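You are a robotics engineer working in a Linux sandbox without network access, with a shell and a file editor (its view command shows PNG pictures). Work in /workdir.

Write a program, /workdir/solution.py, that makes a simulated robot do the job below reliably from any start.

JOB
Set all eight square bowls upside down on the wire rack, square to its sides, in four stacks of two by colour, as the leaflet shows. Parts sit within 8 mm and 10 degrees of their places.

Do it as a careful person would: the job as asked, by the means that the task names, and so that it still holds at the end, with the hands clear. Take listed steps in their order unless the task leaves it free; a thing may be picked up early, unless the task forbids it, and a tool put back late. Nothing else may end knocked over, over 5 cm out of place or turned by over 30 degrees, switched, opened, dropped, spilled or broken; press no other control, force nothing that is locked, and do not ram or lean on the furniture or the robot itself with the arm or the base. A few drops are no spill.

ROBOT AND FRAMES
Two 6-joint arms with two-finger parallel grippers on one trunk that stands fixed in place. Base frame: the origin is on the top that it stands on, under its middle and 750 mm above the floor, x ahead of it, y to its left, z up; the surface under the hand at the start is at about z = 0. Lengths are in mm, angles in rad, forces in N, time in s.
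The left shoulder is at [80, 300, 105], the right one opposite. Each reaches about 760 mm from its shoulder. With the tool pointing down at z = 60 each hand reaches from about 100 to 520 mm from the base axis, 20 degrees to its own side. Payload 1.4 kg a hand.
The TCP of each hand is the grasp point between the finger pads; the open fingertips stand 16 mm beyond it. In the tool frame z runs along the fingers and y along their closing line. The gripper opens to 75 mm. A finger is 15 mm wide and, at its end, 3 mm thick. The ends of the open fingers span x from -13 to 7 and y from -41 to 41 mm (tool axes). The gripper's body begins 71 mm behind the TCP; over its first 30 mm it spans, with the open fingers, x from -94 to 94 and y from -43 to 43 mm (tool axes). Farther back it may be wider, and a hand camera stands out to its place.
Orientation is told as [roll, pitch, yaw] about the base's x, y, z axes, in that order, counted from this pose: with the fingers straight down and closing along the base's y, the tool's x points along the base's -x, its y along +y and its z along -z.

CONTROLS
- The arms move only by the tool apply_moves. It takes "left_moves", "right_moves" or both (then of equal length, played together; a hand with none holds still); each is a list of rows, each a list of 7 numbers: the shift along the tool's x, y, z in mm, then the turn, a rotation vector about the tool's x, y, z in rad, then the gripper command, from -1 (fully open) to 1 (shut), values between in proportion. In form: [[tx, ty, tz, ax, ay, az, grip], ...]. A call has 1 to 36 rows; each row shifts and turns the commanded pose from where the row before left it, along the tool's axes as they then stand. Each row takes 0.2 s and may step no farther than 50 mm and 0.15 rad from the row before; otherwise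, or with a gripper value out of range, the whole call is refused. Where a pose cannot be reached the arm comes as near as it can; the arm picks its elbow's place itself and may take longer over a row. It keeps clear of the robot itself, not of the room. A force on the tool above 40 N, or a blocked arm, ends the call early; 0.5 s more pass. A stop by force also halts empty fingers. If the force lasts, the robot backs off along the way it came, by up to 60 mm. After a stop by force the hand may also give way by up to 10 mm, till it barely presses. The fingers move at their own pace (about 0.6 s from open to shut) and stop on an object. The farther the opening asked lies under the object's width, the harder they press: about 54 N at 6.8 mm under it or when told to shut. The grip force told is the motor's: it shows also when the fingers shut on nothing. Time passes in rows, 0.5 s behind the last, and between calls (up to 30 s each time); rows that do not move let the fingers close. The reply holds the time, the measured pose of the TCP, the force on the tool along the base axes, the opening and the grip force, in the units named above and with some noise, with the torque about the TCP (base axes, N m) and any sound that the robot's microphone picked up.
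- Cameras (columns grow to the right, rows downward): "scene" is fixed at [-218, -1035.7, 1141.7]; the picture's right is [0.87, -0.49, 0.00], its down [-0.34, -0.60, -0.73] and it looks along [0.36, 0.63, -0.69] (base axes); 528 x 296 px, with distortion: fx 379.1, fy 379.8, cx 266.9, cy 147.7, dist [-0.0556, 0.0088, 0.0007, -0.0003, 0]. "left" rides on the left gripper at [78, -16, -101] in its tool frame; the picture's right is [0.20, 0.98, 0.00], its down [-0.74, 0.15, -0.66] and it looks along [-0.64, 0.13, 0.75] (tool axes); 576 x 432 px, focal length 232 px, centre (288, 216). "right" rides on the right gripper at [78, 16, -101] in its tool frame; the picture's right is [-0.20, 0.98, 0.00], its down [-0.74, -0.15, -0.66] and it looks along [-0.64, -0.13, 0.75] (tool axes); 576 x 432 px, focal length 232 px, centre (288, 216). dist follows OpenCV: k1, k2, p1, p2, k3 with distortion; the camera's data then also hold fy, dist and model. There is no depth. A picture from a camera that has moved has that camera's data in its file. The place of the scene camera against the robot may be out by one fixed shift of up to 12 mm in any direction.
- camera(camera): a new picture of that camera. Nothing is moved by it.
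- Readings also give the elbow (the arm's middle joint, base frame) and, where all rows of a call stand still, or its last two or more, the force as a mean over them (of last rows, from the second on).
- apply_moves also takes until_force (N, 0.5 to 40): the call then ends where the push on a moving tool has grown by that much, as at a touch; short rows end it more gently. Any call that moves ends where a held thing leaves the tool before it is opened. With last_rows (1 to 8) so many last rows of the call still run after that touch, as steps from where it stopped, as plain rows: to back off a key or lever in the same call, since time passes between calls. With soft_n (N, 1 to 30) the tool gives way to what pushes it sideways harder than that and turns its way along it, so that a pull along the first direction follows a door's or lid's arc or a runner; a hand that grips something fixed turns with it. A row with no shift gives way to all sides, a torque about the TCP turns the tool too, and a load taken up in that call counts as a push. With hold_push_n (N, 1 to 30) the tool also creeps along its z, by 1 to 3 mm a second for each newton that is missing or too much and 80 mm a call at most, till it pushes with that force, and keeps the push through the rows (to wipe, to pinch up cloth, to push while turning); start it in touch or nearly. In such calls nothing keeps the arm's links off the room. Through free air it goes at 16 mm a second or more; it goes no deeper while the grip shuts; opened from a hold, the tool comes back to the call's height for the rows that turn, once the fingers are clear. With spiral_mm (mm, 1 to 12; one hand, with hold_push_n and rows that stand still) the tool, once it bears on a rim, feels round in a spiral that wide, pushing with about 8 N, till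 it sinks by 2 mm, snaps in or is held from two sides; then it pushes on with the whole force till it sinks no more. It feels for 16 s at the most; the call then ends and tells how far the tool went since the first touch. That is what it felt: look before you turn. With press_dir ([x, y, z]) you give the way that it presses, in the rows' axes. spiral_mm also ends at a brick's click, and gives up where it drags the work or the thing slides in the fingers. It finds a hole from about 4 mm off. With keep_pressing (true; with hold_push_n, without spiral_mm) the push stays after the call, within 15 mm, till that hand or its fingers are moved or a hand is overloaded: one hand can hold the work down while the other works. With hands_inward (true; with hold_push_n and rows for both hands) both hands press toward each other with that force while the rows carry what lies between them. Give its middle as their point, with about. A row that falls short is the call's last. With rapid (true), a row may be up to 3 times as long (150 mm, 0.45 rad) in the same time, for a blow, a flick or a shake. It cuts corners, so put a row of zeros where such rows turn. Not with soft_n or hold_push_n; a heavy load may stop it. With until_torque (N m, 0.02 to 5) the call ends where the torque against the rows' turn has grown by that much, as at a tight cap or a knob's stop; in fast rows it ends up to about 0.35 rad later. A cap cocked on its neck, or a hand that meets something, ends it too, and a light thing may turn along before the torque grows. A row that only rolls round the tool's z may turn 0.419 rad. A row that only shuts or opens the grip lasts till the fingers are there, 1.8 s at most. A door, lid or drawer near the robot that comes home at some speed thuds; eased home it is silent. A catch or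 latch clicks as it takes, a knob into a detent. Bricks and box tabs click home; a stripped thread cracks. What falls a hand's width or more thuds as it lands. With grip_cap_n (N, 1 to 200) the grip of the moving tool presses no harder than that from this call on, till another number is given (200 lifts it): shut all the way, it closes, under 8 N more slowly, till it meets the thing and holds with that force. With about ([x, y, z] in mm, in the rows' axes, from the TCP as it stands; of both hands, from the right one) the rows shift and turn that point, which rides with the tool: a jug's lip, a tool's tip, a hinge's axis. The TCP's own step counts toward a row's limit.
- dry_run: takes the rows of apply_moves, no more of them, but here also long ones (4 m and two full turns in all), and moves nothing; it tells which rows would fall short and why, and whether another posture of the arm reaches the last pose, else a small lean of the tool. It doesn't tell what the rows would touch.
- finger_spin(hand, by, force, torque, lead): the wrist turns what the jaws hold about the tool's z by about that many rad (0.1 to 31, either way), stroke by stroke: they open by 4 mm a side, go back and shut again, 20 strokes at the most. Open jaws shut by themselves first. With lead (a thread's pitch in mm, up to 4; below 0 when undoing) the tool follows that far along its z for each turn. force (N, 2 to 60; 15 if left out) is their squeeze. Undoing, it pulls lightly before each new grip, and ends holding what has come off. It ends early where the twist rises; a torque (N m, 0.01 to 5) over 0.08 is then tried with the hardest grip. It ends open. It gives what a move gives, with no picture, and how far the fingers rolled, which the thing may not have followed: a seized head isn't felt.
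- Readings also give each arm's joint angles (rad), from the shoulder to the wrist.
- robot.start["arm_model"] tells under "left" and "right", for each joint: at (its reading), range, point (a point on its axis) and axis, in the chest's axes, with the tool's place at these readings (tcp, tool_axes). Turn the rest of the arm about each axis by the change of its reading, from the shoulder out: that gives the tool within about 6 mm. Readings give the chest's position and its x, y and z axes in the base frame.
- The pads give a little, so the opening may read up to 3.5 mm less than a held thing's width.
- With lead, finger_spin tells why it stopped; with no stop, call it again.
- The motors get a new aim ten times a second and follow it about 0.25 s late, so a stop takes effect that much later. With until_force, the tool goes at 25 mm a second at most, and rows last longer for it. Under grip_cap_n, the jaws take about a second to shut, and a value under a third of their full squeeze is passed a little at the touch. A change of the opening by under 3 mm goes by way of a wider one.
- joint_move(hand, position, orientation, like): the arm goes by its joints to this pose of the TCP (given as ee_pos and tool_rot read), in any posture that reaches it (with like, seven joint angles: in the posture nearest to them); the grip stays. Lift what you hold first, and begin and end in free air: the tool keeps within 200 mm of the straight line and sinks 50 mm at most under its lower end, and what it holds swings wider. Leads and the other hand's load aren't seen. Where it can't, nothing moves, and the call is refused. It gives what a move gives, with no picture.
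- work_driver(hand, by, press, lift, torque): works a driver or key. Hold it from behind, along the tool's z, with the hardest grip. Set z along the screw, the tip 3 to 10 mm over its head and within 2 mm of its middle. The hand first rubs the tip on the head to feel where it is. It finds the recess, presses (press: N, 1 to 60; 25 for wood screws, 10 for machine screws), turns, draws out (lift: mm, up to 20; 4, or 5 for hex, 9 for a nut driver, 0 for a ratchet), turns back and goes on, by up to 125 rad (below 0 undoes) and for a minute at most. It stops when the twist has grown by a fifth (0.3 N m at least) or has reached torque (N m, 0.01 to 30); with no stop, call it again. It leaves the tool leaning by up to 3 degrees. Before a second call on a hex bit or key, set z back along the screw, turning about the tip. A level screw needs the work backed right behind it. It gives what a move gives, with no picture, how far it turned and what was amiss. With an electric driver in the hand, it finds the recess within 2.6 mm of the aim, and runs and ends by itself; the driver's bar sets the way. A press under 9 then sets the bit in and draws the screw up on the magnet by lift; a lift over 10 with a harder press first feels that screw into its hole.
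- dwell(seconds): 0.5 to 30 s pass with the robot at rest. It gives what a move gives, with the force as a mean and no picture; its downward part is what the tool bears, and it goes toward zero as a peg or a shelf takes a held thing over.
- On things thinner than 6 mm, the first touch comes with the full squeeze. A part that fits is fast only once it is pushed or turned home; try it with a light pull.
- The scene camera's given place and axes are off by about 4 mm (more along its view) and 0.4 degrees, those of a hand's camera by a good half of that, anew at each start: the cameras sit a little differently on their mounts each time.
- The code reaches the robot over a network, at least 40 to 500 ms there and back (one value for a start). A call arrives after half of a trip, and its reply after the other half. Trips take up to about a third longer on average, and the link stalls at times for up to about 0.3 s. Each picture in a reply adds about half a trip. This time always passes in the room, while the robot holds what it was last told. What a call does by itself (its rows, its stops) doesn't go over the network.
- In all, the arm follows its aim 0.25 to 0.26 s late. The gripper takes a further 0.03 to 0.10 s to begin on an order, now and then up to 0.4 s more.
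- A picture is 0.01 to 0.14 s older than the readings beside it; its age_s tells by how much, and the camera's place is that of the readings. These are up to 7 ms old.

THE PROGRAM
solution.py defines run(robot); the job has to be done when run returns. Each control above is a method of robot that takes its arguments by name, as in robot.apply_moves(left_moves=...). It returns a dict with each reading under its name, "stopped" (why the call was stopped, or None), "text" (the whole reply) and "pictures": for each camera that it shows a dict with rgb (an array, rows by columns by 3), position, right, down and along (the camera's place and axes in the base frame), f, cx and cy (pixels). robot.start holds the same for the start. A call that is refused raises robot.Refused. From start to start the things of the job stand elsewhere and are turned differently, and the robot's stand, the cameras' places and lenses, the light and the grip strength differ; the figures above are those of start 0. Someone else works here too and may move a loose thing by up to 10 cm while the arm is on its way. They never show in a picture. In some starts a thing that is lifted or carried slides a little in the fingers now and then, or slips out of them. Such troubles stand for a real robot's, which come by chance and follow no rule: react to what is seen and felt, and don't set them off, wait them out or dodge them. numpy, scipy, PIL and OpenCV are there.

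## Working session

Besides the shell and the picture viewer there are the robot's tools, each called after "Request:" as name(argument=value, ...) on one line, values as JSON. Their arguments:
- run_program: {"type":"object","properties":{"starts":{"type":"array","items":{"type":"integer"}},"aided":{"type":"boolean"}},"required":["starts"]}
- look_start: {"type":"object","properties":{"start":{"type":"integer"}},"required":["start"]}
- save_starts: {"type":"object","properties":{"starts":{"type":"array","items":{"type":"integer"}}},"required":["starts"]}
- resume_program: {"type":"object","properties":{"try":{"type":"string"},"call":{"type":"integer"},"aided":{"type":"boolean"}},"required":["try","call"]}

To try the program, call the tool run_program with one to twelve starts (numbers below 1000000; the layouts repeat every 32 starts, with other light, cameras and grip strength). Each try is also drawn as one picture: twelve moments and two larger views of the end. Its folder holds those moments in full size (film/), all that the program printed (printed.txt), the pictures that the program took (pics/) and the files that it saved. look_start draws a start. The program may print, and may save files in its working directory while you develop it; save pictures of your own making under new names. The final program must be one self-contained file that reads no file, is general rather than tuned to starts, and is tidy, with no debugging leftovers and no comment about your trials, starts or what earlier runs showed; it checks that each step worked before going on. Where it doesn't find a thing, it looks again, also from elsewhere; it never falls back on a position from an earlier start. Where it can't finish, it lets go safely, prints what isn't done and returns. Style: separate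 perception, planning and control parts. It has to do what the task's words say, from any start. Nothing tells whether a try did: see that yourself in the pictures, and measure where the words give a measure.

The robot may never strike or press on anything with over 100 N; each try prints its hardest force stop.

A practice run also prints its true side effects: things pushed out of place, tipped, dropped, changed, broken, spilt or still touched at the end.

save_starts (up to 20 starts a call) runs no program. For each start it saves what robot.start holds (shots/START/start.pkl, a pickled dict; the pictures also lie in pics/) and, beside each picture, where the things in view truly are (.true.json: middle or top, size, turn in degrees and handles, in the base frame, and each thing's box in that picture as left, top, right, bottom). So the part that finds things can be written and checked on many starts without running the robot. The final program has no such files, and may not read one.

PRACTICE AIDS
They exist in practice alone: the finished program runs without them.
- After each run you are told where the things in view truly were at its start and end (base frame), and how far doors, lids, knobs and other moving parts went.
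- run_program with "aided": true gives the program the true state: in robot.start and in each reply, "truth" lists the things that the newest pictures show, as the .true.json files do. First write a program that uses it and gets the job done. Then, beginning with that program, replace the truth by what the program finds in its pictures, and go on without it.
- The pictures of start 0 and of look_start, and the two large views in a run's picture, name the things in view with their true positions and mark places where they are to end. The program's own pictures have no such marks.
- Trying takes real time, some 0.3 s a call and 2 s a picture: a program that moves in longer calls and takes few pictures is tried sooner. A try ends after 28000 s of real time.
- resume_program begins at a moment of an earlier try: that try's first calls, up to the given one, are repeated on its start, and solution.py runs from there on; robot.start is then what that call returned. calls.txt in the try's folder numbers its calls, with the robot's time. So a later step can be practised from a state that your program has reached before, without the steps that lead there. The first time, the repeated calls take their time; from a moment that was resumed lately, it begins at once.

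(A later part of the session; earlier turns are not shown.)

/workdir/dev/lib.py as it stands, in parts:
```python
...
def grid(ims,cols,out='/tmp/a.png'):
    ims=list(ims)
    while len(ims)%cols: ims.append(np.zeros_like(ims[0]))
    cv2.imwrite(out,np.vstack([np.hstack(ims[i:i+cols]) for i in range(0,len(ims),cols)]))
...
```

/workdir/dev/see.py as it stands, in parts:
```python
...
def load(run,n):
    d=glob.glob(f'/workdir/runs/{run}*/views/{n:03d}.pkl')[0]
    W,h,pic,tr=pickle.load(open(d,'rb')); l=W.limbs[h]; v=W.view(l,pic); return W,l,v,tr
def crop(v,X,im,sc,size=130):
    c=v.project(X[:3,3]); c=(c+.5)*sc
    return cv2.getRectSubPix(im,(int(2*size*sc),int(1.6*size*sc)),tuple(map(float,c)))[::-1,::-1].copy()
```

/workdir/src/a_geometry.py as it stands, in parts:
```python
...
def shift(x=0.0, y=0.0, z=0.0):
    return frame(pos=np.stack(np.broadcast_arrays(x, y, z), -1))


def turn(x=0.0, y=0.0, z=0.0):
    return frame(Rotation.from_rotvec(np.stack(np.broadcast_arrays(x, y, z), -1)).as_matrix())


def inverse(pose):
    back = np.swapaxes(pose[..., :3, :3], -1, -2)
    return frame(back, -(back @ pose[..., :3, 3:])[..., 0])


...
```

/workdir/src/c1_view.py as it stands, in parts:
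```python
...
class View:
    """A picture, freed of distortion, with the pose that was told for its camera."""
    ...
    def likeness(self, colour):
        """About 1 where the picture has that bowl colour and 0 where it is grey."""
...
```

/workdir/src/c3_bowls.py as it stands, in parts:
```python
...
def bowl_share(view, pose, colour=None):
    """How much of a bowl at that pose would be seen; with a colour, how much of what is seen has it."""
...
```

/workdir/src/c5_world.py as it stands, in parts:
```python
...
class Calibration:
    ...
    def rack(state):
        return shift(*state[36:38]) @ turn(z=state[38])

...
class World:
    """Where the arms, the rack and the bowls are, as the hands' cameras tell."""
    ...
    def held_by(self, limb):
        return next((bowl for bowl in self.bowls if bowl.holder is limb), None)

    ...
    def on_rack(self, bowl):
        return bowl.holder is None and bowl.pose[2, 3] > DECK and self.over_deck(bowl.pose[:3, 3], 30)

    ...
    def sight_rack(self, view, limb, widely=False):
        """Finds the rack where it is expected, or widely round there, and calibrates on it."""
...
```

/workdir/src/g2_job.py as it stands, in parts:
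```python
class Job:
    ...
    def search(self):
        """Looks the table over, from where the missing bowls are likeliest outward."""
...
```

```bash
cd /workdir; cat dev/lib.py dev/drive.py dev/see.py solution.py; cat dev/mock.py; ls runs; ls runs/015_start0 | head -20
```

```text
import glob, pickle, json, sys, time, os
for _f in sorted(glob.glob('/workdir/src/*.py')):
    exec(compile(open(_f).read(), _f, 'exec'), globals())
np.set_printoptions(precision=3, suppress=True, linewidth=170)
def shot(i): return pickle.load(open(f'/workdir/shots/{i}/start.pkl','rb'))
def truth(i): return json.load(open(f'/workdir/shots/{i}/pics/000_scene.true.json'))['things']
def deg(v): return np.round(np.asarray(v)*[1,1,1,57.3,57.3,57.3],1)
def grid(ims,cols,out='/tmp/a.png'):
    ims=list(ims)
    while len(ims)%cols: ims.append(np.zeros_like(ims[0]))
    cv2.imwrite(out,np.vstack([np.hstack(ims[i:i+cols]) for i in range(0,len(ims),cols)]))
def overlay(view,world,sc=1.0,mask=False,flip=True):
    im=cv2.resize((255*(view.rgb[...,::-1].clip(0,255)/255)**.8).astype('u1'),None,fx=sc,fy=sc,interpolation=cv2.INTER_CUBIC)
    def dot(q,c):
        if abs(q).max()<2000: cv2.circle(im,tuple(np.round((q+.5)*sc-.5).astype(int)),1 if sc>2 else 0,c,-1)
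    if mask:
        m=cv2.resize(view.hidden,None,fx=sc,fy=sc,interpolation=cv2.INTER_NEAREST); im[(m>0)&(cv2.erode(m,np.ones((3,3)))==0)]=(255,255,0)
    if world.rack is not None:
        X=inverse(view.pose)@world.rack
        for a,c,r in rack_lines(inverse(X)[:3,3]):
            p=carry(X,np.linspace(a,c,30)); p=p[p[:,2]>20]
            for q in view.project(p): dot(q,(0,0,255) if r==0 else (0,255,255))
    for b in world.bowls:
        X=inverse(view.pose)@b.pose
        if X[2,3]>55:
            for q in bowl_outline(view,X,80)[1]: dot(q,(255,0,255))
    return im[::-1,::-1].copy() if flip else im
from lib import *
import lib, traceback
class Logged:
    def __init__(s,robot):
        s._r=robot; s.start=robot.start; s.Refused=robot.Refused; s.n=0; s.clock=0; s.truth=robot.start.get('truth'); s.out=open('trace.txt','w',buffering=1); s.pic=None; s.last=robot.start
    def say(s,*a): s.out.write(f'{s.n:3d} {s.clock:6.1f} '+' '.join(map(str,a))+'\n')
    def __getattr__(s,name):
        f=getattr(s._r,name)
        def g(**k):
            s.n+=1; r=f(**k)
            if name=='camera': s.truth=r.get('truth'); s.pic=r['pictures'][k['camera']]; return r
            s.clock=r['clock']; s.last=r
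            odd=[l for l in r['text'].split('\n') if l.split(':')[0] not in ('clock','chest position','chest axes') and not l.startswith(('left_','right_')) and 'allow a turn' not in l and l.strip()]
            if r['stopped'] or odd: s.say('!!',name,r['stopped'],odd)
            return r
        return g
def rel_truth(R,W,b):
    if not R.truth or W.rack is None: return ''
    rk=[t for t in R.truth if 'rack' in t['name']]
    if rk: R.rack=shift(*rk[0]['centre'][:2])@turn(z=np.radians(rk[0]['yaw']+90))
    if not hasattr(R,'rack'): return ''
    p=(inverse(W.rack)@b.pose); ts=[t for t in R.truth if 'square' in t['name']]
    if not ts: return 'no truth'
    t=min(ts,key=lambda t:np.linalg.norm(carry(inverse(R.rack),t['centre'])-p[:3,3])); c=carry(inverse(R.rack),t['centre'])
    return f"est {p[:3,3].round(1)} tilt {np.degrees(np.arccos(p[2,2])):.0f} err {(p[:3,3]-c).round(1)} ttilt {t['tilt']}"
def drive(robot,stop_after=None):
    R=Logged(robot); J=Job(R); W=J.world; os.makedirs('views',exist_ok=True)
    lib.print=lambda *a: (R.say('PRINT',*a),print(R.n,*a))
    def name(x): return getattr(x,'name',None) or getattr(x,'colour','')
    def wrap(o,n,before=None,after=None):
        f=getattr(o,n)
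        def g(*a,**k):
            if before: before(*a)
            r=f(*a,**k)
            if after: after(r,*a)
            return r
        setattr(o,n,g)
    count=[0]
    for n in ('take','hand_over','set_down','stack','search','inspect','recover'):
        wrap(J,n,lambda *a,n=n: R.say('==',n,*map(name,a)))
    def snap(v,limb):
        W2=copy.copy(W); W2.__dict__={k:x for k,x in W.__dict__.items() if not callable(x)}
        pickle.dump((W2,limb.name,R.pic,R.truth),open(f'views/{R.n:03d}.pkl','wb'))
    wrap(J,'view',after=snap)
    def racked(ok,v,limb,*a): 
        R.say('  rack',limb.name,ok,f'{W.last_fit.matched:.3f} seen {W.last_fit.seen:.2f}',deg(step_between(v.p0,v.pose)),W.calibration.state[36:].round(2)) if hasattr(W,'last_fit') else 0
    wrap(W,'sight_rack',lambda v,*a: setattr(v,'p0',v.pose),racked)
    def tracked(r,v,limb,b):
        if r is not None or hasattr(b,'last_fit'):
            f=getattr(b,'last_fit',None)
            R.say('  trk',limb.name,b.colour,r,f'm {f.matched:.2f} s {f.seen:.2f}' if f else '',rel_truth(R,W,b),('inhand',deg(step_between(b.grasp.held,inverse(b.local))).tolist(),'w',b.holder.width) if b.holder else b.support)
    wrap(W,'track',lambda v,l,b: b.__dict__.pop('last_fit',0),tracked)
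    wrap(W,'discover',after=lambda b,v,limb,c: b and R.say('  new',limb.name,c,f'm {b.last_fit.matched:.2f} s {b.last_fit.seen:.2f}',rel_truth(R,W,b)))
    for limb,arm in J.arms.items():
        wrap(arm,'grip',after=lambda r,o,limb=limb: R.say('  grip',limb.name,o,limb.width,R.last[limb.name+'_grasp_force'],R.last[limb.name+'_contact_force']))
        wrap(arm,'settle',lambda g,w,limb=limb: setattr(R,'s0',(R.n,np.round(apart(limb.tool,g),1))),lambda r,g,w,limb=limb: R.say('  settle',limb.name,R.n-R.s0[0],R.s0[1],np.round(apart(limb.tool,g),1)))
    if stop_after: J.MOST_STEPS=stop_after
    try: J.run()
    except Exception: R.say(traceback.format_exc()); print(traceback.format_exc()[-600:])
    R.say('cal',np.degrees(W.calibration.state[:6]).round(1),W.calibration.state[6:9].round(1),np.degrees(W.calibration.state[18:24]).round(1),W.calibration.state[24:27].round(1))
from lib import *
import lib
def load(run,n):
    d=glob.glob(f'/workdir/runs/{run}*/views/{n:03d}.pkl')[0]
    W,h,pic,tr=pickle.load(open(d,'rb')); l=W.limbs[h]; v=W.view(l,pic); return W,l,v,tr
def crop(v,X,im,sc,size=130):
    c=v.project(X[:3,3]); c=(c+.5)*sc
    return cv2.getRectSubPix(im,(int(2*size*sc),int(1.6*size*sc)),tuple(map(float,c)))[::-1,::-1].copy()
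import sys; sys.path.insert(0,'/workdir/dev')
from drive import drive
def run(robot): drive(robot,14)
"""crude offline robot for logic tests"""
from lib import *
RGB={'pink':(215,125,125),'yellow':(215,170,50),'green':(95,190,40),'blue':(70,135,190)}
class Mock:
    class Refused(Exception): pass
    def __init__(s,i,seed=0,trouble=0.0):
        s.rng=np.random.default_rng(seed+i); st=shot(i); s.trouble=trouble
        s.told={h:Kinematics(st,h) for h in HANDS}
        s.true={h:s.told[h].corrected(Calibration.ARM*s.rng.standard_normal(18)*np.r_[.3,.3,.3,1,1,1,[.6]*12]) for h in HANDS}
        s.q={h:Limb(st,h).joints for h in HANDS}; s.cmd=dict(s.q); s.w={h:75. for h in HANDS}; s.g={h:75. for h in HANDS}
        s.mount={h:Limb(st,h).told_mount for h in HANDS}
        t=truth(i); cols=['yellow']*2+['pink']*2+['green']*2+['blue']*2
        s.rack=shift(*[x for x in t if 'rack' in x['name']][0]['centre'][:2])
        s.bowls=[dict(c=c,pose=resting(*x['centre'][:2],0,np.radians(x['yaw']),True),by={}) for c,x in zip(cols,[x for x in t if 'square' in x['name']])]
        s.time=0; s.calls=0; s.pics=0; s.least=99; s.events=[]
        s.start=dict(st); s.start.update(s.reply()); s.start['pictures']={h:s.picture(h) for h in HANDS}
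    def tool(s,h): return s.true[h].pose(s.q[h])
    def reply(s,stopped=None):
        r=dict(stopped=stopped,text='',clock=s.time)
        for h in HANDS:
            p=s.told[h].pose(s.q[h]); r[h+'_ee_pos']=p[:3,3]; r[h+'_tool_rot']=Rotation.from_matrix(p[:3,:3]@TOOL_DOWN).as_euler('xyz'); r[h+'_grip_width']=s.w[h]; r[h+'_joint angles']=[0]*7
        return r
    def picture(s,h):
        eye=inverse(s.tool(h)@s.mount[h]); items=[]; K=2
        def px(p): return np.round(((p[:,:2]/p[:,2:]*232+[288,216])*K-.5).clip(-9000,9000)*8).astype(np.int32)
        def body(p,c):
            p=carry(eye,p); d=np.linalg.norm(p.mean(0)); p=p[p[:,2]>10]
            if len(p)>2: items.append((d,cv2.convexHull(px(p)),c))
        for b in s.bowls: body(carry(b['pose'],BOWL_SHAPE),RGB[b['c']])
        for bar in RACK_BARS:
            ax=np.argmax(bar[1]-bar[0]); m=np.linspace(bar[0,ax],bar[1,ax],6)
            for a,b in zip(m,m[1:]):
                c=bar.copy(); c[:,ax]=a,b; body(carry(s.rack,lattice(*c.T)),(120,120,120))
        for a,b in RACK_WIRES:
            m=np.linspace(a,b,4)
            for u,v in zip(m,m[1:]):
                n=len(items); body(carry(s.rack,np.vstack([u+lattice(*[(-1,1)]*3),v+lattice(*[(-1,1)]*3)])),(130,130,130))
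                if len(items)>n: items[-1]=(items[-1][0]+70,)+items[-1][1:]
        for g in HANDS:
            for p in hand_bodies(s.w[g]): body(carry(s.tool(g),p),(30,30,30))
        im=np.full((432*K,576*K,3),190,np.uint8)
        for d,hull,c in sorted(items,key=lambda x:-x[0]): cv2.fillConvexPoly(im,hull,c,shift=3)
        im=cv2.resize(im,(576,432),interpolation=cv2.INTER_AREA); P=s.told[h].pose(s.q[h])@s.mount[h]
        return dict(rgb=im,f=232.,cx=288.,cy=216.,position=P[:3,3],right=P[:3,0],down=P[:3,1],along=P[:3,2])
    def camera(s,camera): s.pics+=1; return dict(pictures={camera:s.picture(camera)})
    def joint_move(s,hand,position,orientation,like):
        s.calls+=1; s.time+=.8; s.cmd[hand]=s.told[hand].joints(frame(Rotation.from_euler('xyz',orientation).as_matrix()@TOOL_DOWN,position)); return s.reply()
    def fall(s,b,scatter=0):
        p=b['pose']; up=p[2,2]>0; xy=p[:2,3]+scatter*s.rng.standard_normal(2); e=p[:2,np.argmin(abs(p[2,:2]))]; yaw=np.arctan2(e[1],e[0])
        if scatter>10: up=s.rng.random()<.5
        for _ in range(200):
            loc=carry(inverse(s.rack),[*xy,0])[:2]; sup=DECK if (abs(loc)<RACK_HALF-[0,20]).all() and p[2,3]>DECK else 0.
            near=[o for o in s.bowls if o is not b and abs(o['pose'][2,3]-22-sup)<15 and np.abs(carry(inverse(o['pose']),[*xy,0])[:2]).max()<92]
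            if near and np.linalg.norm(near[0]['pose'][:2,3]-xy)<12 and (near[0]['pose'][2,2]>0)==up: b['pose']=shift(z=9)@near[0]['pose']; return
            if not near and (sup or (abs(loc)>RACK_HALF+50).any() or not scatter): break
            if not scatter: s.events.append('set on other'); break
            xy=xy+8*s.rng.standard_normal(2)
        if not scatter and abs(p[2,3]-22-sup)>6: s.events.append(f'release height {p[2,3]-22-sup:.1f}')
        b['pose']=resting(*xy,sup,yaw,up)
    def apply_moves(s,**k):
        (name,rows),=k.items(); h=name[:-6]; s.calls+=1; s.time+=.5; assert 1<=len(rows)<=36
        for row in rows:
            row=np.array(row); s.time+=.2
            if not (np.linalg.norm(row[:3])<=50 and np.linalg.norm(row[3:6])<=.15): raise s.Refused(f'row {row}')
            c=s.told[h].joints(stepped(s.told[h].pose(s.cmd[h]),row[:6]))
            if s.told[h].slack(c)<-.001: s.events.append('out of reach'); return s.reply('out of reach')
            s.cmd[h]=c; play=np.array([4,5,11,10,8,5])*1e-3; before=s.tool(h); s.q[h]=np.clip(s.q[h],c-play,c+play); T=s.tool(h)
            g=37.5*(1-row[6]); held=[b for b in s.bowls if h in b['by']]
            for b in held:
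                b['pose']=T@b['by'][h]
                if s.rng.random()<s.trouble*apart(before,T)[0]/3000 and len(b['by'])==1:
                    if s.rng.random()<.5:
                        b['by'][h]=turn(y=s.rng.normal(0,.1))@shift(s.rng.normal(0,2),0,0)@b['by'][h]; s.events.append('slide')
                    else:
                        b['by']={}; s.fall(b,5 if T[2,3]<100 or s.rng.random()<.4 else 40); s.w[h]=g; s.events.append('drop'); return s.reply('the held thing left')
            if g>s.g[h]+1:
                s.w[h]=g
                for b in held:
                    del b['by'][h]
                    if not b['by']: s.fall(b)
            elif g<s.g[h]-1:
                s.w[h]=g
                for b in s.bowls:
                    L=inverse(b['pose'])@T; tip=carry(L,[4,0,15])
                    if g<10 and 38<np.abs(L[:2,3]).max()<51 and 8<L[2,3]<28: b['by'][h]=inverse(L); s.w[h]=3.6
                    if 55<g<70 and np.hypot(*tip[:2])<9 and -11<tip[2]<0:
                        b['by'][h]=inverse(shift(0,0,-9-tip[2])@L); s.w[h]=72.5; s.events.append(('cup',tip.round(1))) if abs(tip[2]+6.5)>3.5 else 0
            s.g[h]=g
            m,r=s.true[h].balls(s.q[h],hand_balls(h,s.w[h])); o=OTHER[h]; m2,r2=s.true[o].balls(s.q[o],hand_balls(o,s.w[o]))
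            gap=min((rack_distance(m,s.rack)-r).min(),(ball_distance(m,m2,r2)-r).min(),(m[:,2]-r).min(),*[(bowl_distance(m[:21],b['pose'])-r[:21]).min() for b in s.bowls if not b['by']])
            for b in held:
                if b['by'] and abs(b['pose'][2,2])<.95: gap=min(gap,rack_distance(carry(b['pose'],BOWL_SHAPE),s.rack).min())
            s.least=min(s.least,gap)
        return s.reply()
    def verdict(s):
        out=[]
        for c in STACKS:
            for k,b in enumerate(sorted([b for b in s.bowls if b['c']==c],key=lambda b:b['pose'][2,3])):
                P=s.rack@resting(*STACKS[c],DECK+9*k,0,False); out.append(apart(P,alike(b['pose'],P)))
        return np.array(out).max(0).round(1)
if __name__=='__main__':
    import lib
    tr=float(os.environ.get('TR',0))
    for i in map(int,sys.argv[1:]):
        m=Mock(i,int(os.environ.get('SEED',0)),tr); t=time.time(); J=Job(m)
        if os.environ.get('V'):
            for n in ('take','hand_over','set_down','stack','search','inspect'):
                def wrap(f,n=n):
                    def g(*a): print(f'{m.time:.0f}',n,[getattr(x,'name',None) or getattr(x,'colour','') for x in a]); return f(*a)
                    return g
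                setattr(J,n,wrap(getattr(J,n)))
        J.run(); print('==',i,m.verdict(),f'robot {m.time:.0f}s calls {m.calls} pics {m.pics} cpu {time.time()-t:.0f} least {m.least:.1f}',m.events,flush=True)
003_start8
004_start0
005_start0
006_start0
007_start0
008_start0
009_start0
010_start0
011_start0
012_start0
013_start0
014_start0
014_start1
015_start0
calls.txt
film
film.png
pics
printed.txt
solution.py
trace.txt
views
```

```bash
cd /workdir; cat runs/015_start0/trace.txt | cut -c1-190 | head -150; ls runs/015_start0/views | wc -l; python - <<'E'
import sys; sys.path.insert(0,'dev')
from see import *
W,l,v,tr=load('015',69)
for t in tr: print(t)
E
```

```text
  6   13.6   rack left True 0.119 seen 0.89 [-5.8  2.8 -4.7  1.1  2.1 -1.9] [377.41 -42.04  -0.02]
  6   13.6   new left green m 1.00 s 0.62 est [ -2.6 231.4  20. ] tilt 0 err [-2.6 -0.6 -2. ] ttilt 0
  6   13.6   new left yellow m 0.88 s 0.56 est [-153.5  235.7   22.7] tilt 180 err [-14.5  -4.3   0.7] ttilt 0
  8   26.3   rack left True 0.151 seen 0.83 [-4.1 -5.1 -3.2  0.2  0.4 -1. ] [384.27 -43.69  -0.01]
  8   26.3   trk left yellow True m 0.84 s 0.57 est [-141.4  255.6   23.3] tilt 180 err [-2.4 15.6  1.3] ttilt 0 0.0
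  8   26.3   new left pink m 0.97 s 0.59 est [-182.5  403.7   19.9] tilt 1 err [-4.5  3.7 -2.1] ttilt 0
 10   30.2   rack left True 0.140 seen 0.92 [-1.7 -0.6 -2.2 -0.   0.1  0.1] [384.17 -43.81  -0.01]
 10   30.2   trk left green True m 0.99 s 0.68 est [ -2.6 230.3  20.8] tilt 1 err [-2.6 -1.7 -1.2] ttilt 0 0.0
 10   30.2   new left pink m 0.95 s 0.65 est [  54.5 -268.1   20.9] tilt 0 err [ 0.5 -2.1 -1.1] ttilt 0
 12   36.7   rack left True 0.111 seen 0.76 [-2.9 -1.9 -0.3 -0.   0.3  0.3] [382.87 -44.13  -0.01]
 15   47.0   rack right True 0.192 seen 0.87 [-8.5 -2.7  1.6 -2.2  2.2 -2.6] [388.16 -39.61  -0.  ]
 15   47.0   trk right pink True m 0.72 s 0.62 est [  54.3 -269.2   23.5] tilt 1 err [ 0.3 -3.2  1.5] ttilt 0 0.0
 15   47.0   trk right green True m 0.88 s 0.54 est [ -3.8 229.6  23.8] tilt 0 err [-3.8 -2.4  1.8] ttilt 0 0.0
 17   50.4   rack right True 0.168 seen 0.91 [ 7.4 -3.2 -3.3  0.9  0.3  0.8] [392.09 -36.72   0.01]
 17   50.4   new right green m 0.81 s 0.58 est [ -76.5 -280.3   22. ] tilt 180 err [  8.5 -20.3  -0. ] ttilt 0
 19   58.9   rack right True 0.185 seen 0.85 [-0.2  2.7  1.7  0.8  0.2 -0.4] [392.55 -36.88   0.01]
 19   58.9   trk right green True m 0.91 s 1.00 est [ -2.1 230.5  22.5] tilt 1 err [-2.1 -1.5  0.5] ttilt 0 0.0
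 19   58.9   trk right yellow True m 0.75 s 0.81 est [-146.1  256.2   24.5] tilt 180 err [-7.1 16.2  2.5] ttilt 0 0.0
 21   63.5   rack right True 0.153 seen 0.85 [-0.5  0.5 -0.5  0.   0.1  0.1] [392.46 -36.87   0.01]
 21   63.5   trk right yellow True m 0.65 s 0.89 est [-145.3  264.4   20. ] tilt 179 err [-6.3 24.4 -2. ] ttilt 0 0.0
 21   63.5   trk right green True m 0.96 s 0.83 est [ -2.1 232.4  19.9] tilt 1 err [-2.1  0.4 -2.1] ttilt 0 0.0
 22   67.6 == search
 24   71.0   trk right green True m 0.67 s 1.00 est [ -76.2 -266.8   29.5] tilt 179 err [ 8.8 -6.8  7.5] ttilt 0 0.0
 24   71.0   trk right pink True m 1.00 s 1.00 est [  56.6 -267.4   19.6] tilt 1 err [ 2.6 -1.4 -2.4] ttilt 0 0.0
 24   71.0   new right yellow m 1.00 s 1.00 est [  67.3 -438.2   16.7] tilt 1 err [ 5.3 -5.2 -5.3] ttilt 0
 27   77.8   trk left yellow None m 0.59 s 0.66 est [-145.3  264.4   20. ] tilt 179 err [-6.3 24.4 -2. ] ttilt 0 0.0
 27   77.8   trk left pink True m 0.97 s 1.00 est [-183.3  404.6   16.6] tilt 0 err [-5.3  4.6 -5.4] ttilt 0 0.0
 27   77.8   trk left green True m 1.00 s 1.00 est [ -0.2 233.   14.7] tilt 1 err [-0.2  1.  -7.3] ttilt 0 0.0
 27   77.8   new left blue m 1.00 s 1.00 est [ 66.1 426.7  13.9] tilt 1 err [ 2.1  6.7 -8.1] ttilt 0
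 30   86.5   rack right True 0.146 seen 0.95 [-2.9  0.9 -1.7 -0.3 -0.2  0.2] [393.1  -36.33   0.01]
 33   98.5   trk left yellow False m 0.46 s 0.86 est [-145.6  264.    20. ] tilt 179 err [-6.6 24.  -2. ] ttilt 0 0.0
 33   98.5   trk left green True m 1.00 s 0.78 est [ -1.7 231.6  17. ] tilt 1 err [-1.7 -0.4 -5. ] ttilt 0 0.0
 33   98.5   new left yellow m 1.00 s 0.83 est [-142.   239.5   20. ] tilt 1 err [-3.  -0.5 -2. ] ttilt 0
 36  111.3   trk right green None m 0.58 s 1.00 est [ -77.2 -267.2   29.5] tilt 179 err [ 7.8 -7.2  7.5] ttilt 0 0.0
 36  111.3   trk right yellow True m 1.00 s 1.00 est [  63.5 -440.1   16. ] tilt 2 err [ 1.5 -7.1 -6. ] ttilt 0 0.0
 36  111.3   trk right pink True m 1.00 s 0.72 est [  58.1 -270.8   13.8] tilt 2 err [ 4.1 -4.8 -8.2] ttilt 0 0.0
 36  111.3   new right blue m 1.00 s 1.00 est [ -78.  -424.7   16.1] tilt 2 err [-0.  -6.7 -5.9] ttilt 0
 36  111.3 == take blue
 38  119.5   grip left 36.0 36.3 0.1 [-0.9, -1.4, -2.1]
 40  122.6   trk left blue True m 0.93 s 1.00 est [ 64.2 421.8  18.4] tilt 1 err [ 0.2  1.8 -3.6] ttilt 0 0.0
 40  122.6   trk left green True m 1.00 s 0.97 est [ -1.5 229.2  18.7] tilt 1 err [-1.5 -2.8 -3.3] ttilt 0 0.0
 42  125.5   settle left 1 [2.9 0.7] [1.4 0.5]
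 43  125.5   trk left blue True m 0.90 s 0.96 est [ 64.5 420.5  19.2] tilt 1 err [ 0.5  0.5 -2.8] ttilt 0 0.0
 43  125.5   trk left green True m 0.99 s 0.96 est [ -1.9 227.5  18.7] tilt 1 err [-1.9 -4.5 -3.3] ttilt 0 0.0
 46  128.7   settle left 2 [2.8 0.4] [0.8 0.1]
 47  129.9   grip left 0.0 2.6 53.4 [-2.9, -0.9, 0.3]
 49  132.2   trk left blue True m 0.95 s 0.84 est [ 50.2 412.9  75. ] tilt 5 err [ 1.2  1.9 -1. ] ttilt 4 ('inhand', [0.3, -2.2, 0.8, -4.3, -0.2, -2.3], 'w', 2.6)
 49  132.2   trk left green True m 0.98 s 0.97 est [ -1.4 228.7  18.7] tilt 1 err [-1.4 -3.3 -3.3] ttilt 0 0.0
 49  132.2 == hand_over left blue  
 52  142.9   trk left blue True m 0.89 s 0.85 est [-111.4  100.   246.7] tilt 91 err [ 3.6 -2.   1.7] ttilt 91 ('inhand', [0.6, -3.6, -0.1, -3.9, -0.6, -1.9], 'w', 2.6)
 52  142.9   grip right 75.0 75.2 0.0 [0.4, -1.3, -0.4]
 54  147.8   trk right blue True m 0.97 s 0.55 est [-117.6  100.2  250.5] tilt 91 err [-2.6 -1.8  5.5] ttilt 91 ('inhand', [-0.3, 1.7, 5.1, -3.4, 1.5, -1.5], 'w', 2.6)
 54  147.8   trk right green True m 0.90 s 0.57 est [ -4.4 237.1  23.9] tilt 1 err [-4.4  5.1  1.9] ttilt 0 0.0
 57  151.6   settle right 2 [3.6 0.5] [0.6 0.2]
 58  151.6   trk right blue True m 0.97 s 0.86 est [-117.2  101.7  246.2] tilt 88 err [-2.2 -0.3  2.2] ttilt 90 ('inhand', [-3.1, -1.5, 5.2, -4.1, -0.2, -6.1], 'w', 2.6)
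 60  155.0   grip right 63.0 72.8 50.6 [4.3, -1.4, 1.5]
 61  156.2   grip left 36.0 35.6 0.0 [-0.8, 0.9, 1.4]
 63  158.2   trk right blue True m 0.99 s 0.92 est [-117.   101.8  244.8] tilt 89 err [-1.  -0.2  1.8] ttilt 90 ('inhand', [-1.5, -0.6, 1.7, -1.0, -0.0, 0.3], 'w', 72.8)
 63  158.2   trk right pink True m 1.00 s 0.52 est [-184.2  406.9   22.7] tilt 1 err [-6.2  6.9  0.7] ttilt 0 0.0
 63  158.2 == stack right blue  
 68  179.5   rack left True 0.107 seen 0.81 [ 0.9 -2.9 -0.5 -0.4  0.  -0.1] [392.6  -36.16   0.01]
 69  179.5   trk right blue True m 0.74 s 0.91 est [ 47.5 -58.5 239.4] tilt 178 err [ 0.5 -2.5  1.4] ttilt 179 ('inhand', [-2.2, 0.6, 2.2, 2.3, 1.3, 0.9], 'w', 72.6)
 73  184.6   settle right 3 [4.7 0.8] [1.1 0.2]
 74  184.6   rack left True 0.107 seen 0.73 [-0.1 -1.7 -0.3 -0.2  0.1 -0.2] [392.39 -36.08   0.01]
 75  184.6   trk right blue True m 0.68 s 0.91 est [ 50.7 -55.1 197. ] tilt 180 err [ 0.7 -2.1  2. ] ttilt 178 ('inhand', [-2.3, 0.9, 2.2, 3.0, 0.8, 1.3], 'w', 72.5)
 75  184.6   trk right pink True m 0.85 s 0.34 est [  57.3 -270.3   19.5] tilt 1 err [ 3.3 -4.3 -2.5] ttilt 0 0.0
 80  189.9   settle right 4 [1.9 0.6] [1.4 0.3]
 81  190.9   grip right 75.0 75.0 0.0 [-2.8, -0.2, -0.8]
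 83  193.2   rack left True 0.102 seen 0.74 [ 0.4 -1.3 -0.8 -0.2 -0.  -0.2] [392.27 -36.04   0.01]
 83  193.2   trk left blue True m 1.00 s 0.83 est [ 50.6 -57.8 168.6] tilt 177 err [ 0.6 -3.8 -2.4] ttilt 180 None
 85  197.3   rack right True 0.163 seen 0.79 [-0.   1.   1.2  0.2 -0.2  0.1] [392.08 -36.06   0.01]
 85  197.3   trk right blue True m 0.88 s 1.00 est [ 53.3 -56.2 168.1] tilt 178 err [ 3.3 -2.2 -2.9] ttilt 180 None
 85  197.3   trk right green True m 0.68 s 0.68 est [ -77.8 -276.4   24.9] tilt 179 err [  7.2 -16.4   2.9] ttilt 0 0.0
 85  197.3 == take blue
 86  203.4   grip right 75.0 75.0 0.1 [1.3, 0.8, 3.3]
 88  206.6   trk right blue True m 0.85 s 0.60 est [ 50.9 -56.1 170.8] tilt 180 err [ 0.9 -2.1 -0.2] ttilt 180 149.4
 93  211.8   settle right 4 [5.7 0.8] [3.8 0.3]
 94  211.8   trk right blue True m 0.77 s 1.00 est [ 50.9 -54.8 172.1] tilt 179 err [ 0.9 -0.8  1.1] ttilt 180 149.4
 94  211.8   trk right pink True m 0.91 s 0.46 est [  56.  -268.8   19.3] tilt 1 err [ 2.  -2.8 -2.7] ttilt 0 0.0
 96  214.4   grip right 63.0 73.2 53.8 [3.3, 2.9, 5.4]
 98  216.8   trk right blue True m 0.67 s 0.93 est [ 52.  -59.6 229.3] tilt 165 err [ 1.  -4.6 -5.7] ttilt 178 ('inhand', [1.5, 0.8, -6.7, 0.7, -13.3, -1.2], 'w', 73.1)
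 98  216.8 == stack right blue  
101  222.5   rack left True 0.140 seen 0.75 [ 1.9  2.7  1.2  0.2 -0.3 -0.3] [391.86 -36.36   0.01]
101  222.5   trk left yellow True m 1.00 s 0.68 est [-139.6  238.6   18.1] tilt 1 err [-0.6 -1.4 -3.9] ttilt 0 0.0
101  222.5   trk left green True m 0.76 s 0.59 est [ -0.9 232.1  21.4] tilt 0 err [-0.9  0.1 -0.6] ttilt 0 0.0
102  222.5   trk right blue True m 0.73 s 0.93 est [ 50.1 -54.9 234.9] tilt 179 err [ 2.1 -2.9 -4.1] ttilt 168 ('inhand', [1.4, 1.8, -6.6, 4.1, -13.1, 1.6], 'w', 73.0)
105  226.7   settle right 2 [4.7 1.3] [1.1 0.2]
106  226.7   rack left True 0.145 seen 0.67 [ 1.1  1.6  0.8  0.1 -0.2 -0.2] [391.77 -36.5    0.01]
106  226.7   trk left yellow True m 1.00 s 0.68 est [-139.7  238.8   18.2] tilt 1 err [-0.7 -1.2 -3.8] ttilt 0 0.0
106  226.7   trk left green True m 0.99 s 0.59 est [ -0.4 231.2  20.1] tilt 0 err [-0.4 -0.8 -1.9] ttilt 0 0.0
107  226.7   trk right blue True m 0.78 s 0.95 est [ 51.8 -56.8 195.3] tilt 177 err [ 4.8 -3.8 -4.7] ttilt 167 ('inhand', [1.4, 4.7, -7.7, 9.0, -11.8, 2.9], 'w', 73.0)
109  229.9   settle right 1 [1.8 0.7] [1.  0.5]
110  230.8   grip right 75.0 75.0 0.1 [-3.6, -3.9, -2.9]
112  233.4   rack left True 0.139 seen 0.67 [ 0.7  1.2  0.5  0.1 -0.1 -0.1] [391.71 -36.63   0.01]
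112  233.4   trk left yellow True m 1.00 s 0.68 est [-139.6  239.1   18.2] tilt 1 err [-0.6 -0.9 -3.8] ttilt 0 0.0
112  233.4   trk left blue True m 0.91 s 1.00 est [ 50.1 -59.4 168.8] tilt 179 err [ 2.1 -4.4 -2.2] ttilt 180 None
112  233.4   trk left green True m 1.00 s 0.60 est [ -0.1 231.1  19.8] tilt 0 err [-0.1 -0.9 -2.2] ttilt 0 0.0
114  237.1   rack right True 0.169 seen 0.80 [-0.1 -0.   0.1  0.1  0.1 -0. ] [391.7  -36.66   0.01]
114  237.1   trk right blue True m 0.88 s 1.00 est [ 51.3 -57.  168.3] tilt 179 err [ 3.3 -2.  -2.7] ttilt 180 None
114  237.1   trk right green True m 0.71 s 0.91 est [ -80.7 -279.    22.6] tilt 180 err [  4.3 -19.    0.6] ttilt 0 0.0
114  237.1   trk right blue True m 0.98 s 1.00 est [ -76.3 -422.1   17.3] tilt 2 err [ 1.7 -4.1 -4.7] ttilt 0 0.0
114  237.1 == take blue
115  241.5   grip right 75.0 75.0 0.0 [1.1, 0.9, -0.6]
117  244.5   trk right blue True m 0.86 s 0.62 est [ 48.3 -56.8 171.2] tilt 180 err [ 0.3 -1.8  0.2] ttilt 180 149.4
119  247.3   settle right 1 [4.1 0.9] [1.2 0.1]
120  247.3   trk right blue True m 0.79 s 1.00 est [ 49.1 -56.2 172.6] tilt 179 err [ 1.1 -1.2  1.6] ttilt 180 149.4
120  247.3   trk right pink True m 0.89 s 0.79 est [  56.  -268.4   20.3] tilt 1 err [ 2.  -2.4 -1.7] ttilt 0 0.0
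122  250.2   grip right 63.0 73.2 49.8 [2.4, 1.6, 2.6]
124  252.6   trk right blue True m 0.71 s 0.96 est [ 50.3 -59.1 228.8] tilt 166 err [ 2.3 -4.1 -6.2] ttilt 179 ('inhand', [1.1, 1.4, -7.5, 2.5, -13.4, 1.2], 'w', 73.3)
124  252.6 == stack right blue  
127  259.2   rack left True 0.103 seen 0.70 [ 1.1  2.   1.5  0.4 -0.2 -0.1] [391.58 -36.58   0.01]
127  259.2   trk left green True m 0.78 s 0.54 est [ -2.9 231.8  21.3] tilt 0 err [-2.9 -0.2 -0.7] ttilt 0 0.0
128  259.2   trk right blue True m 0.80 s 0.95 est [ 51.4 -55.5 234.5] tilt 178 err [ 4.4 -2.5 -5.5] ttilt 167 ('inhand', [1.1, 4.8, -8.5, 9.6, -12.4, 5.3], 'w', 73.2)
130  262.6   settle right 1 [2.1 0.6] [0.5 0.3]
131  262.6   rack left True 0.109 seen 0.57 [ 1.1  0.9  1.1  0.2 -0.2 -0.1] [391.51 -36.46   0.01]
131  262.6   trk left green True m 0.77 s 0.54 est [ -3.2 232.1  21.7] tilt 0 err [-3.2  0.1 -0.3] ttilt 0 0.0
132  262.6   trk right blue True m 0.75 s 0.95 est [ 50.4 -55.7 195.4] tilt 180 err [ 4.4 -2.7 -6.6] ttilt 166 ('inhand', [0.9, 4.5, -9.1, 8.6, -12.5, 4.6], 'w', 72.8)
134  265.6   settle right 1 [1.2 0.4] [0.8 0.3]
135  266.5   grip right 75.0 75.0 0.2 [3.3, 3.8, 2.5]
137  268.9   rack left True 0.099 seen 0.67 [-0.3  1.2  0.5  0.2  0.1  0. ] [391.43 -36.53   0.01]
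137  268.9   trk left blue True m 0.91 s 1.00 est [ 47.1 -56.2 169. ] tilt 178 err [ 1.1 -4.2 -2. ] ttilt 180 None
137  268.9   trk left green True m 0.75 s 0.56 est [ -3.3 232.3  21.7] tilt 0 err [-3.3  0.3 -0.3] ttilt 0 0.0
139  273.4   rack right True 0.188 seen 0.77 [-0.3  1.2  0.8  0.2 -0.   0.1] [391.41 -36.33   0.01]
139  273.4   trk right blue True m 0.95 s 1.00 est [ 49.9 -52.6 165.1] tilt 178 err [ 3.9 -0.6 -5.9] ttilt 180 None
139  273.4   trk right blue True m 0.97 s 0.49 est [ -75.8 -418.7   19.2] tilt 1 err [ 2.2 -0.7 -2.8] ttilt 0 0.0
139  273.4 == take blue
140  278.8   grip right 75.0 75.0 0.0 [2.1, 0.2, 1.8]
142  282.4   trk right blue True m 0.82 s 0.54 est [ 47.  -53.9 171.2] tilt 178 err [ 1.  -1.9  0.2] ttilt 180 None
142  282.4   trk right pink None m 0.85 s 0.23 est [  56.2 -268.7   20.3] tilt 1 err [ 2.2 -2.7 -1.7] ttilt 0 0.0
145  286.0   settle right 2 [5.  0.8] [1.3 0.2]
146  286.0   trk right blue True m 0.77 s 1.00 est [ 47.1 -53.7 172.4] tilt 179 err [ 1.1 -1.7  1.4] ttilt 180 149.4
146  286.0   trk right pink True m 0.91 s 0.67 est [  56.3 -269.3   19.7] tilt 1 err [ 2.3 -3.3 -2.3] ttilt 0 0.0
148  288.9   grip right 63.0 72.8 50.2 [3.1, 3.9, 4.8]
150  291.0   trk right blue True m 0.79 s 0.91 est [ 54.8 -56.4 232.6] tilt 176 err [ 2.8 -3.4  0.6] ttilt 176 ('inhand', [0.6, 0.3, -1.2, -1.6, -0.5, -0.3], 'w', 72.8)
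150  291.0   trk right pink None m 0.89 s 0.23 est [  56.3 -269.3   19.7] tilt 1 err [ 2.3 -3.3 -2.3] ttilt 0 0.0
150  291.0 == stack right blue  
153  297.3   rack left True 0.149 seen 0.69 [ 1.6  1.5  0.9  0.2 -0.2 -0.2] [391.3  -36.31   0.01]
153  297.3   trk left yellow True m 1.00 s 0.86 est [-139.   237.9   18.7] tilt 1 err [ 0.  -2.1 -3.3] ttilt 0 0.0
154  297.3   trk right blue True m 0.80 s 0.92 est [ 51.1 -54.8 236.2] tilt 179 err [ 4.1 -4.8  0.2] ttilt 180 ('inhand', [0.7, 0.5, -1.5, -0.8, -1.0, -0.3], 'w', 72.8)
157  301.4   settle right 2 [6.3 1.3] [1.3 0.5]
158  301.4   rack left True 0.152 seen 0.61 [ 0.8  1.3  0.9  0.2 -0.1 -0.2] [391.17 -36.32   0.01]
158  301.4   trk left yellow True m 1.00 s 0.84 est [-139.1  238.1   19. ] tilt 1 err [-0.1 -1.9 -3. ] ttilt 0 0.0
159  301.4   trk right blue True m 0.72 s 0.93 est [ 48.6 -54.8 191.9] tilt 168 err [ 0.6 -1.8 -5.1] ttilt 179 ('inhand', [0.9, 1.1, -6.5, 2.5, -13.7, 0.3], 'w', 72.7)
159  301.4 PRINT the blue bowl or the rack has shifted
159  301.4 == recover
160  303.9 == stack right blue  
163  312.9   rack left True 0.113 seen 0.81 [ 1.5  0.5  0.8  0.4 -0.1  0.3] [391.24 -36.16   0.01]
163  312.9   trk left green False m 0.62 s 0.67 est [ -2.9 231.9  21.7] tilt 0 err [-2.9 -0.1 -0.3] ttilt 0 0.0
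164  312.9   trk right blue True m 0.85 s 0.92 est [ 46.6 -47.2 247.3] tilt 151 err [-0.4  2.8  1.3] ttilt 154 ('inhand', [0.5, -1.5, -3.3, -2.4, 1.9, -2.6], 'w', 73.3)
164  312.9 PRINT the blue bowl or the rack has shifted
63
{'name': 'square bowl', 'centre': [244.0, 202.0, 22.0], 'size': [94.0, 94.0, 44.0], 'yaw': -108.0, 'tilt': 0, 'foot_top_z': [0.0, 44.0]}
{'name': 'square bowl', 'centre': [445.0, -471.0, 22.0], 'size': [94.0, 94.0, 44.0], 'yaw': 103.0, 'tilt': 0, 'foot_top_z': [0.0, 44.0]}
{'name': 'square bowl', 'centre': [205.0, 362.0, 22.0], 'size': [94.0, 94.0, 44.0], 'yaw': -33.0, 'tilt': 0, 'foot_top_z': [0.0, 44.0]}
{'name': 'square bowl', 'centre': [437.0, -304.0, 22.0], 'size': [94.0, 94.0, 44.0], 'yaw': -163.0, 'tilt': 0, 'foot_top_z': [0.0, 44.0]}
{'name': 'square bowl', 'centre': [383.0, 194.0, 22.0], 'size': [94.0, 94.0, 44.0], 'yaw': -87.0, 'tilt': 0, 'foot_top_z': [0.0, 44.0]}
{'name': 'square bowl', 'centre': [298.0, -298.0, 22.0], 'size': [94.0, 94.0, 44.0], 'yaw': -50.0, 'tilt': 0, 'foot_top_z': [0.0, 44.0]}
{'name': 'square bowl', 'centre': [430.0, -94.0, 238.0], 'size': [94.0, 94.0, 44.0], 'yaw': 90.0, 'tilt': 179, 'foot_top_z': [215.0, 261.0]}
{'name': 'square bowl', 'centre': [305.0, -456.0, 22.0], 'size': [94.0, 94.0, 44.0], 'yaw': -166.0, 'tilt': 0, 'foot_top_z': [0.0, 44.0]}
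{'name': 'wire rack', 'centre': [383.0, -38.0, 86.0], 'size': [330.0, 211.0, 171.0], 'yaw': -90.0, 'tilt': 0, 'foot_top_z': [0.0, 171.0]}
{'name': 'bowl leaflet', 'centre': [618.0, -416.0, 133.0], 'size': [420.0, 193.0, 265.0], 'yaw': -90.0, 'tilt': 0, 'foot_top_z': [0.0, 265.0]}
```

```bash
cd /workdir; cat > /tmp/v1.py <<'E'
import sys; sys.path.insert(0,'dev')
from see import *
ims=[]
for n in (98,159,94):
    W,l,v,tr=load('015',n)
    b=W.held_by(l) or [b for b in W.bowls if W.on_rack(b)][0]; X=inverse(v.pose)@b.pose
    sc=2.5
    im=cv2.resize(v.rgb[...,::-1].clip(0,255).astype('u1'),None,fx=sc,fy=sc,interpolation=cv2.INTER_CUBIC)
    lk=cv2.resize((v.likeness('blue').clip(0,1)*280).clip(0,255).astype('u1'),None,fx=sc,fy=sc,interpolation=cv2.INTER_CUBIC)
    ims+=[crop(v,X,im,sc,125),crop(v,X,cv2.cvtColor(lk,8),sc,125)]
grid(ims,2)
E
python /tmp/v1.py
```

```text
(no output)
```

View /tmp/a.png

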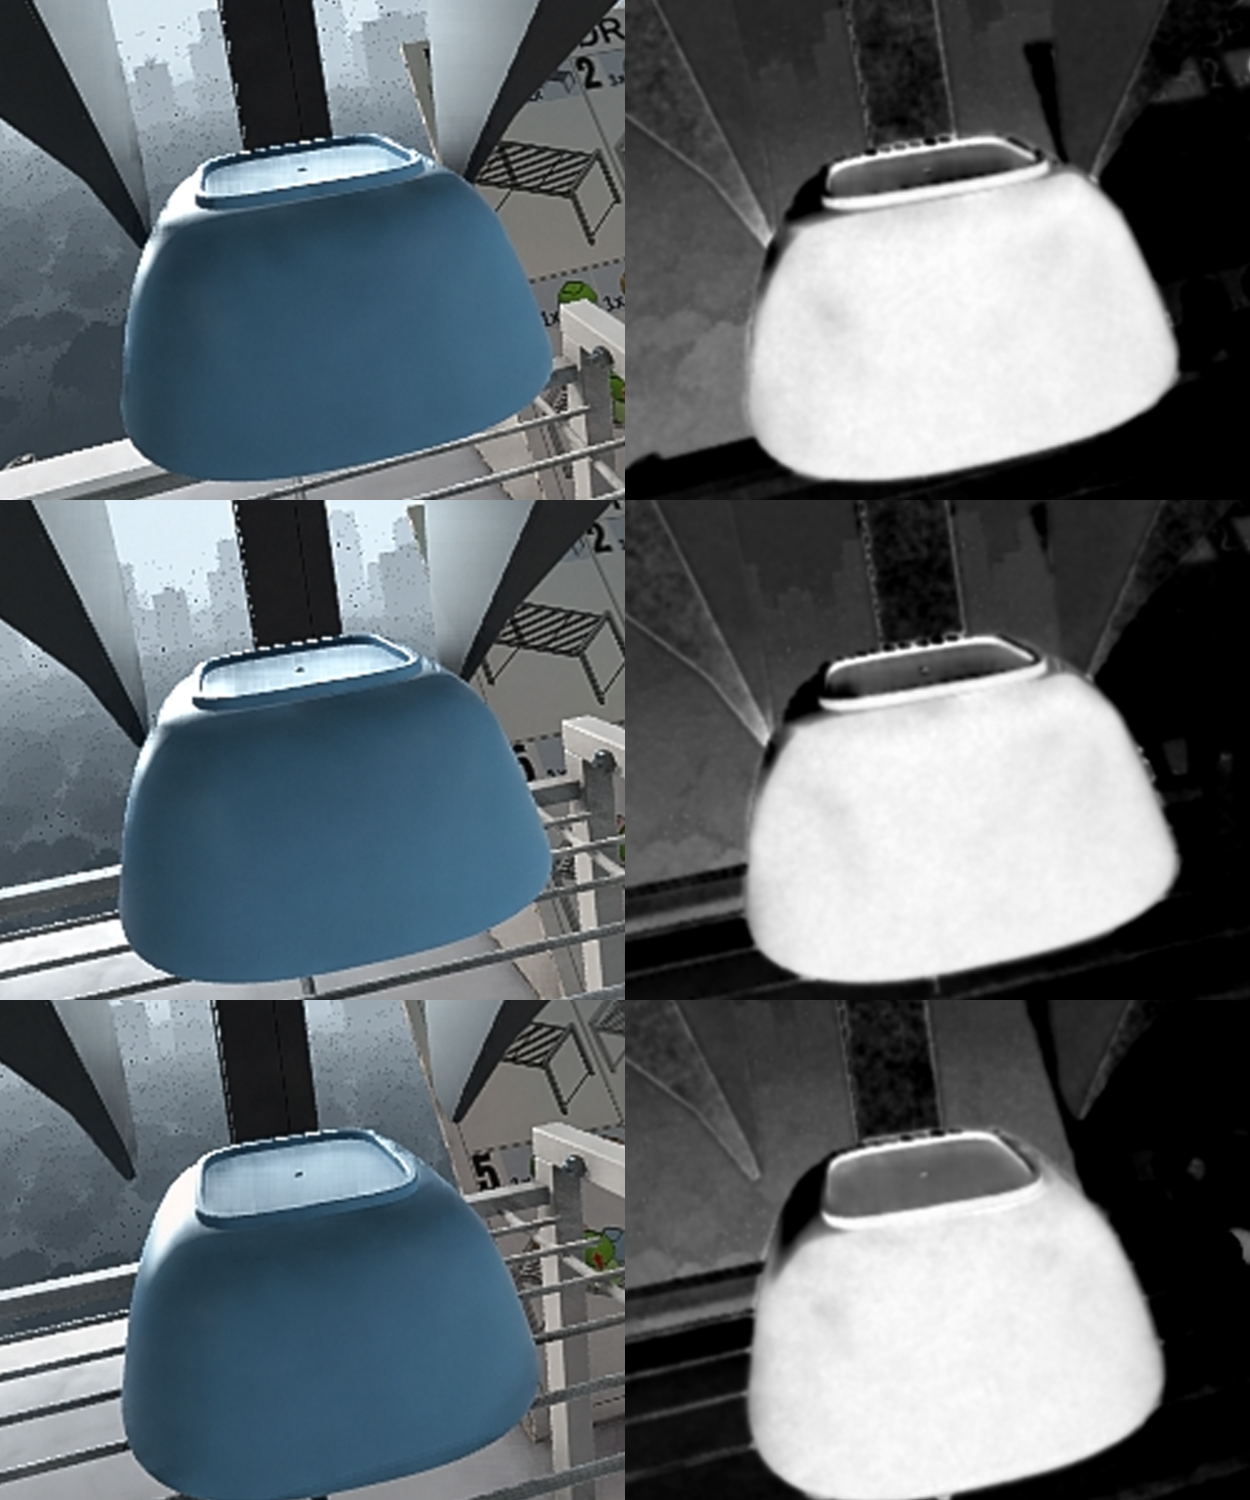

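```bash
cd /workdir; cat > dev/data.py <<'E'
"""cache of logged views: camera pose (rack-fitted where the run did), world snapshot, true bowls in the world's frame"""
from see import *
import re
def cache(run):
    d=glob.glob(f'/workdir/runs/{run}*')[0]; f=d+'/cache.pkl'
    if os.path.exists(f): return pickle.load(open(f,'rb'))
    racked={int(l.split()[0]) for l in open(d+'/trace.txt') if re.search(r' rack \w+ True',l)}
    out=[]; rk=None
    for p in sorted(glob.glob(d+'/views/*.pkl')):
        n=int(os.path.basename(p)[:-4]); W,l,v,tr=load(os.path.basename(d),n)
        if n in racked: W.sight_rack(v,l) or W.sight_rack(v,l,True)
        for t in tr or []:
            if 'rack' in t['name']: rk=shift(*t['centre'][:2])@turn(z=np.radians(t['yaw']+90))
        if W.rack is None or rk is None: continue
        G=W.rack@inverse(rk); tb=[]
        for t in tr:
            if 'square' in t['name']:
                tb.append((G@shift(*t['centre'])@turn(z=np.radians(t['yaw']))@(UPSIDE_DOWN if t['tilt']>90 else np.eye(4)),t['tilt'],t))
        out.append(dict(run=os.path.basename(d),n=n,W=W,hand=l.name,pose=v.pose,on_rack=v.on_rack,true=tb))
    pickle.dump(out,open(f,'wb')); return out
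def view_of(e):
    pic=pickle.load(open(f"/workdir/runs/{e['run']}/views/{e['n']:03d}.pkl",'rb'))[2]; l=e['W'].limbs[e['hand']]
    v=View(pic,l.white); v.pose=e['pose']; v.on_rack=e['on_rack']
    if v.on_rack: v.doubt=World.CAMERA
    return v,l
def colour_at(v,X):
    return max(COLOURS,key=lambda c:bowl_share(v,X,c))
E
cat > /tmp/t.py <<'E'
import sys; sys.path.insert(0,'/workdir/dev')
from data import *
t=time.time(); C=cache('015'); print(len(C),time.time()-t, sum(e['on_rack'] for e in C))
E
python /tmp/t.py
```

```text
63 21.29347562789917 30
```

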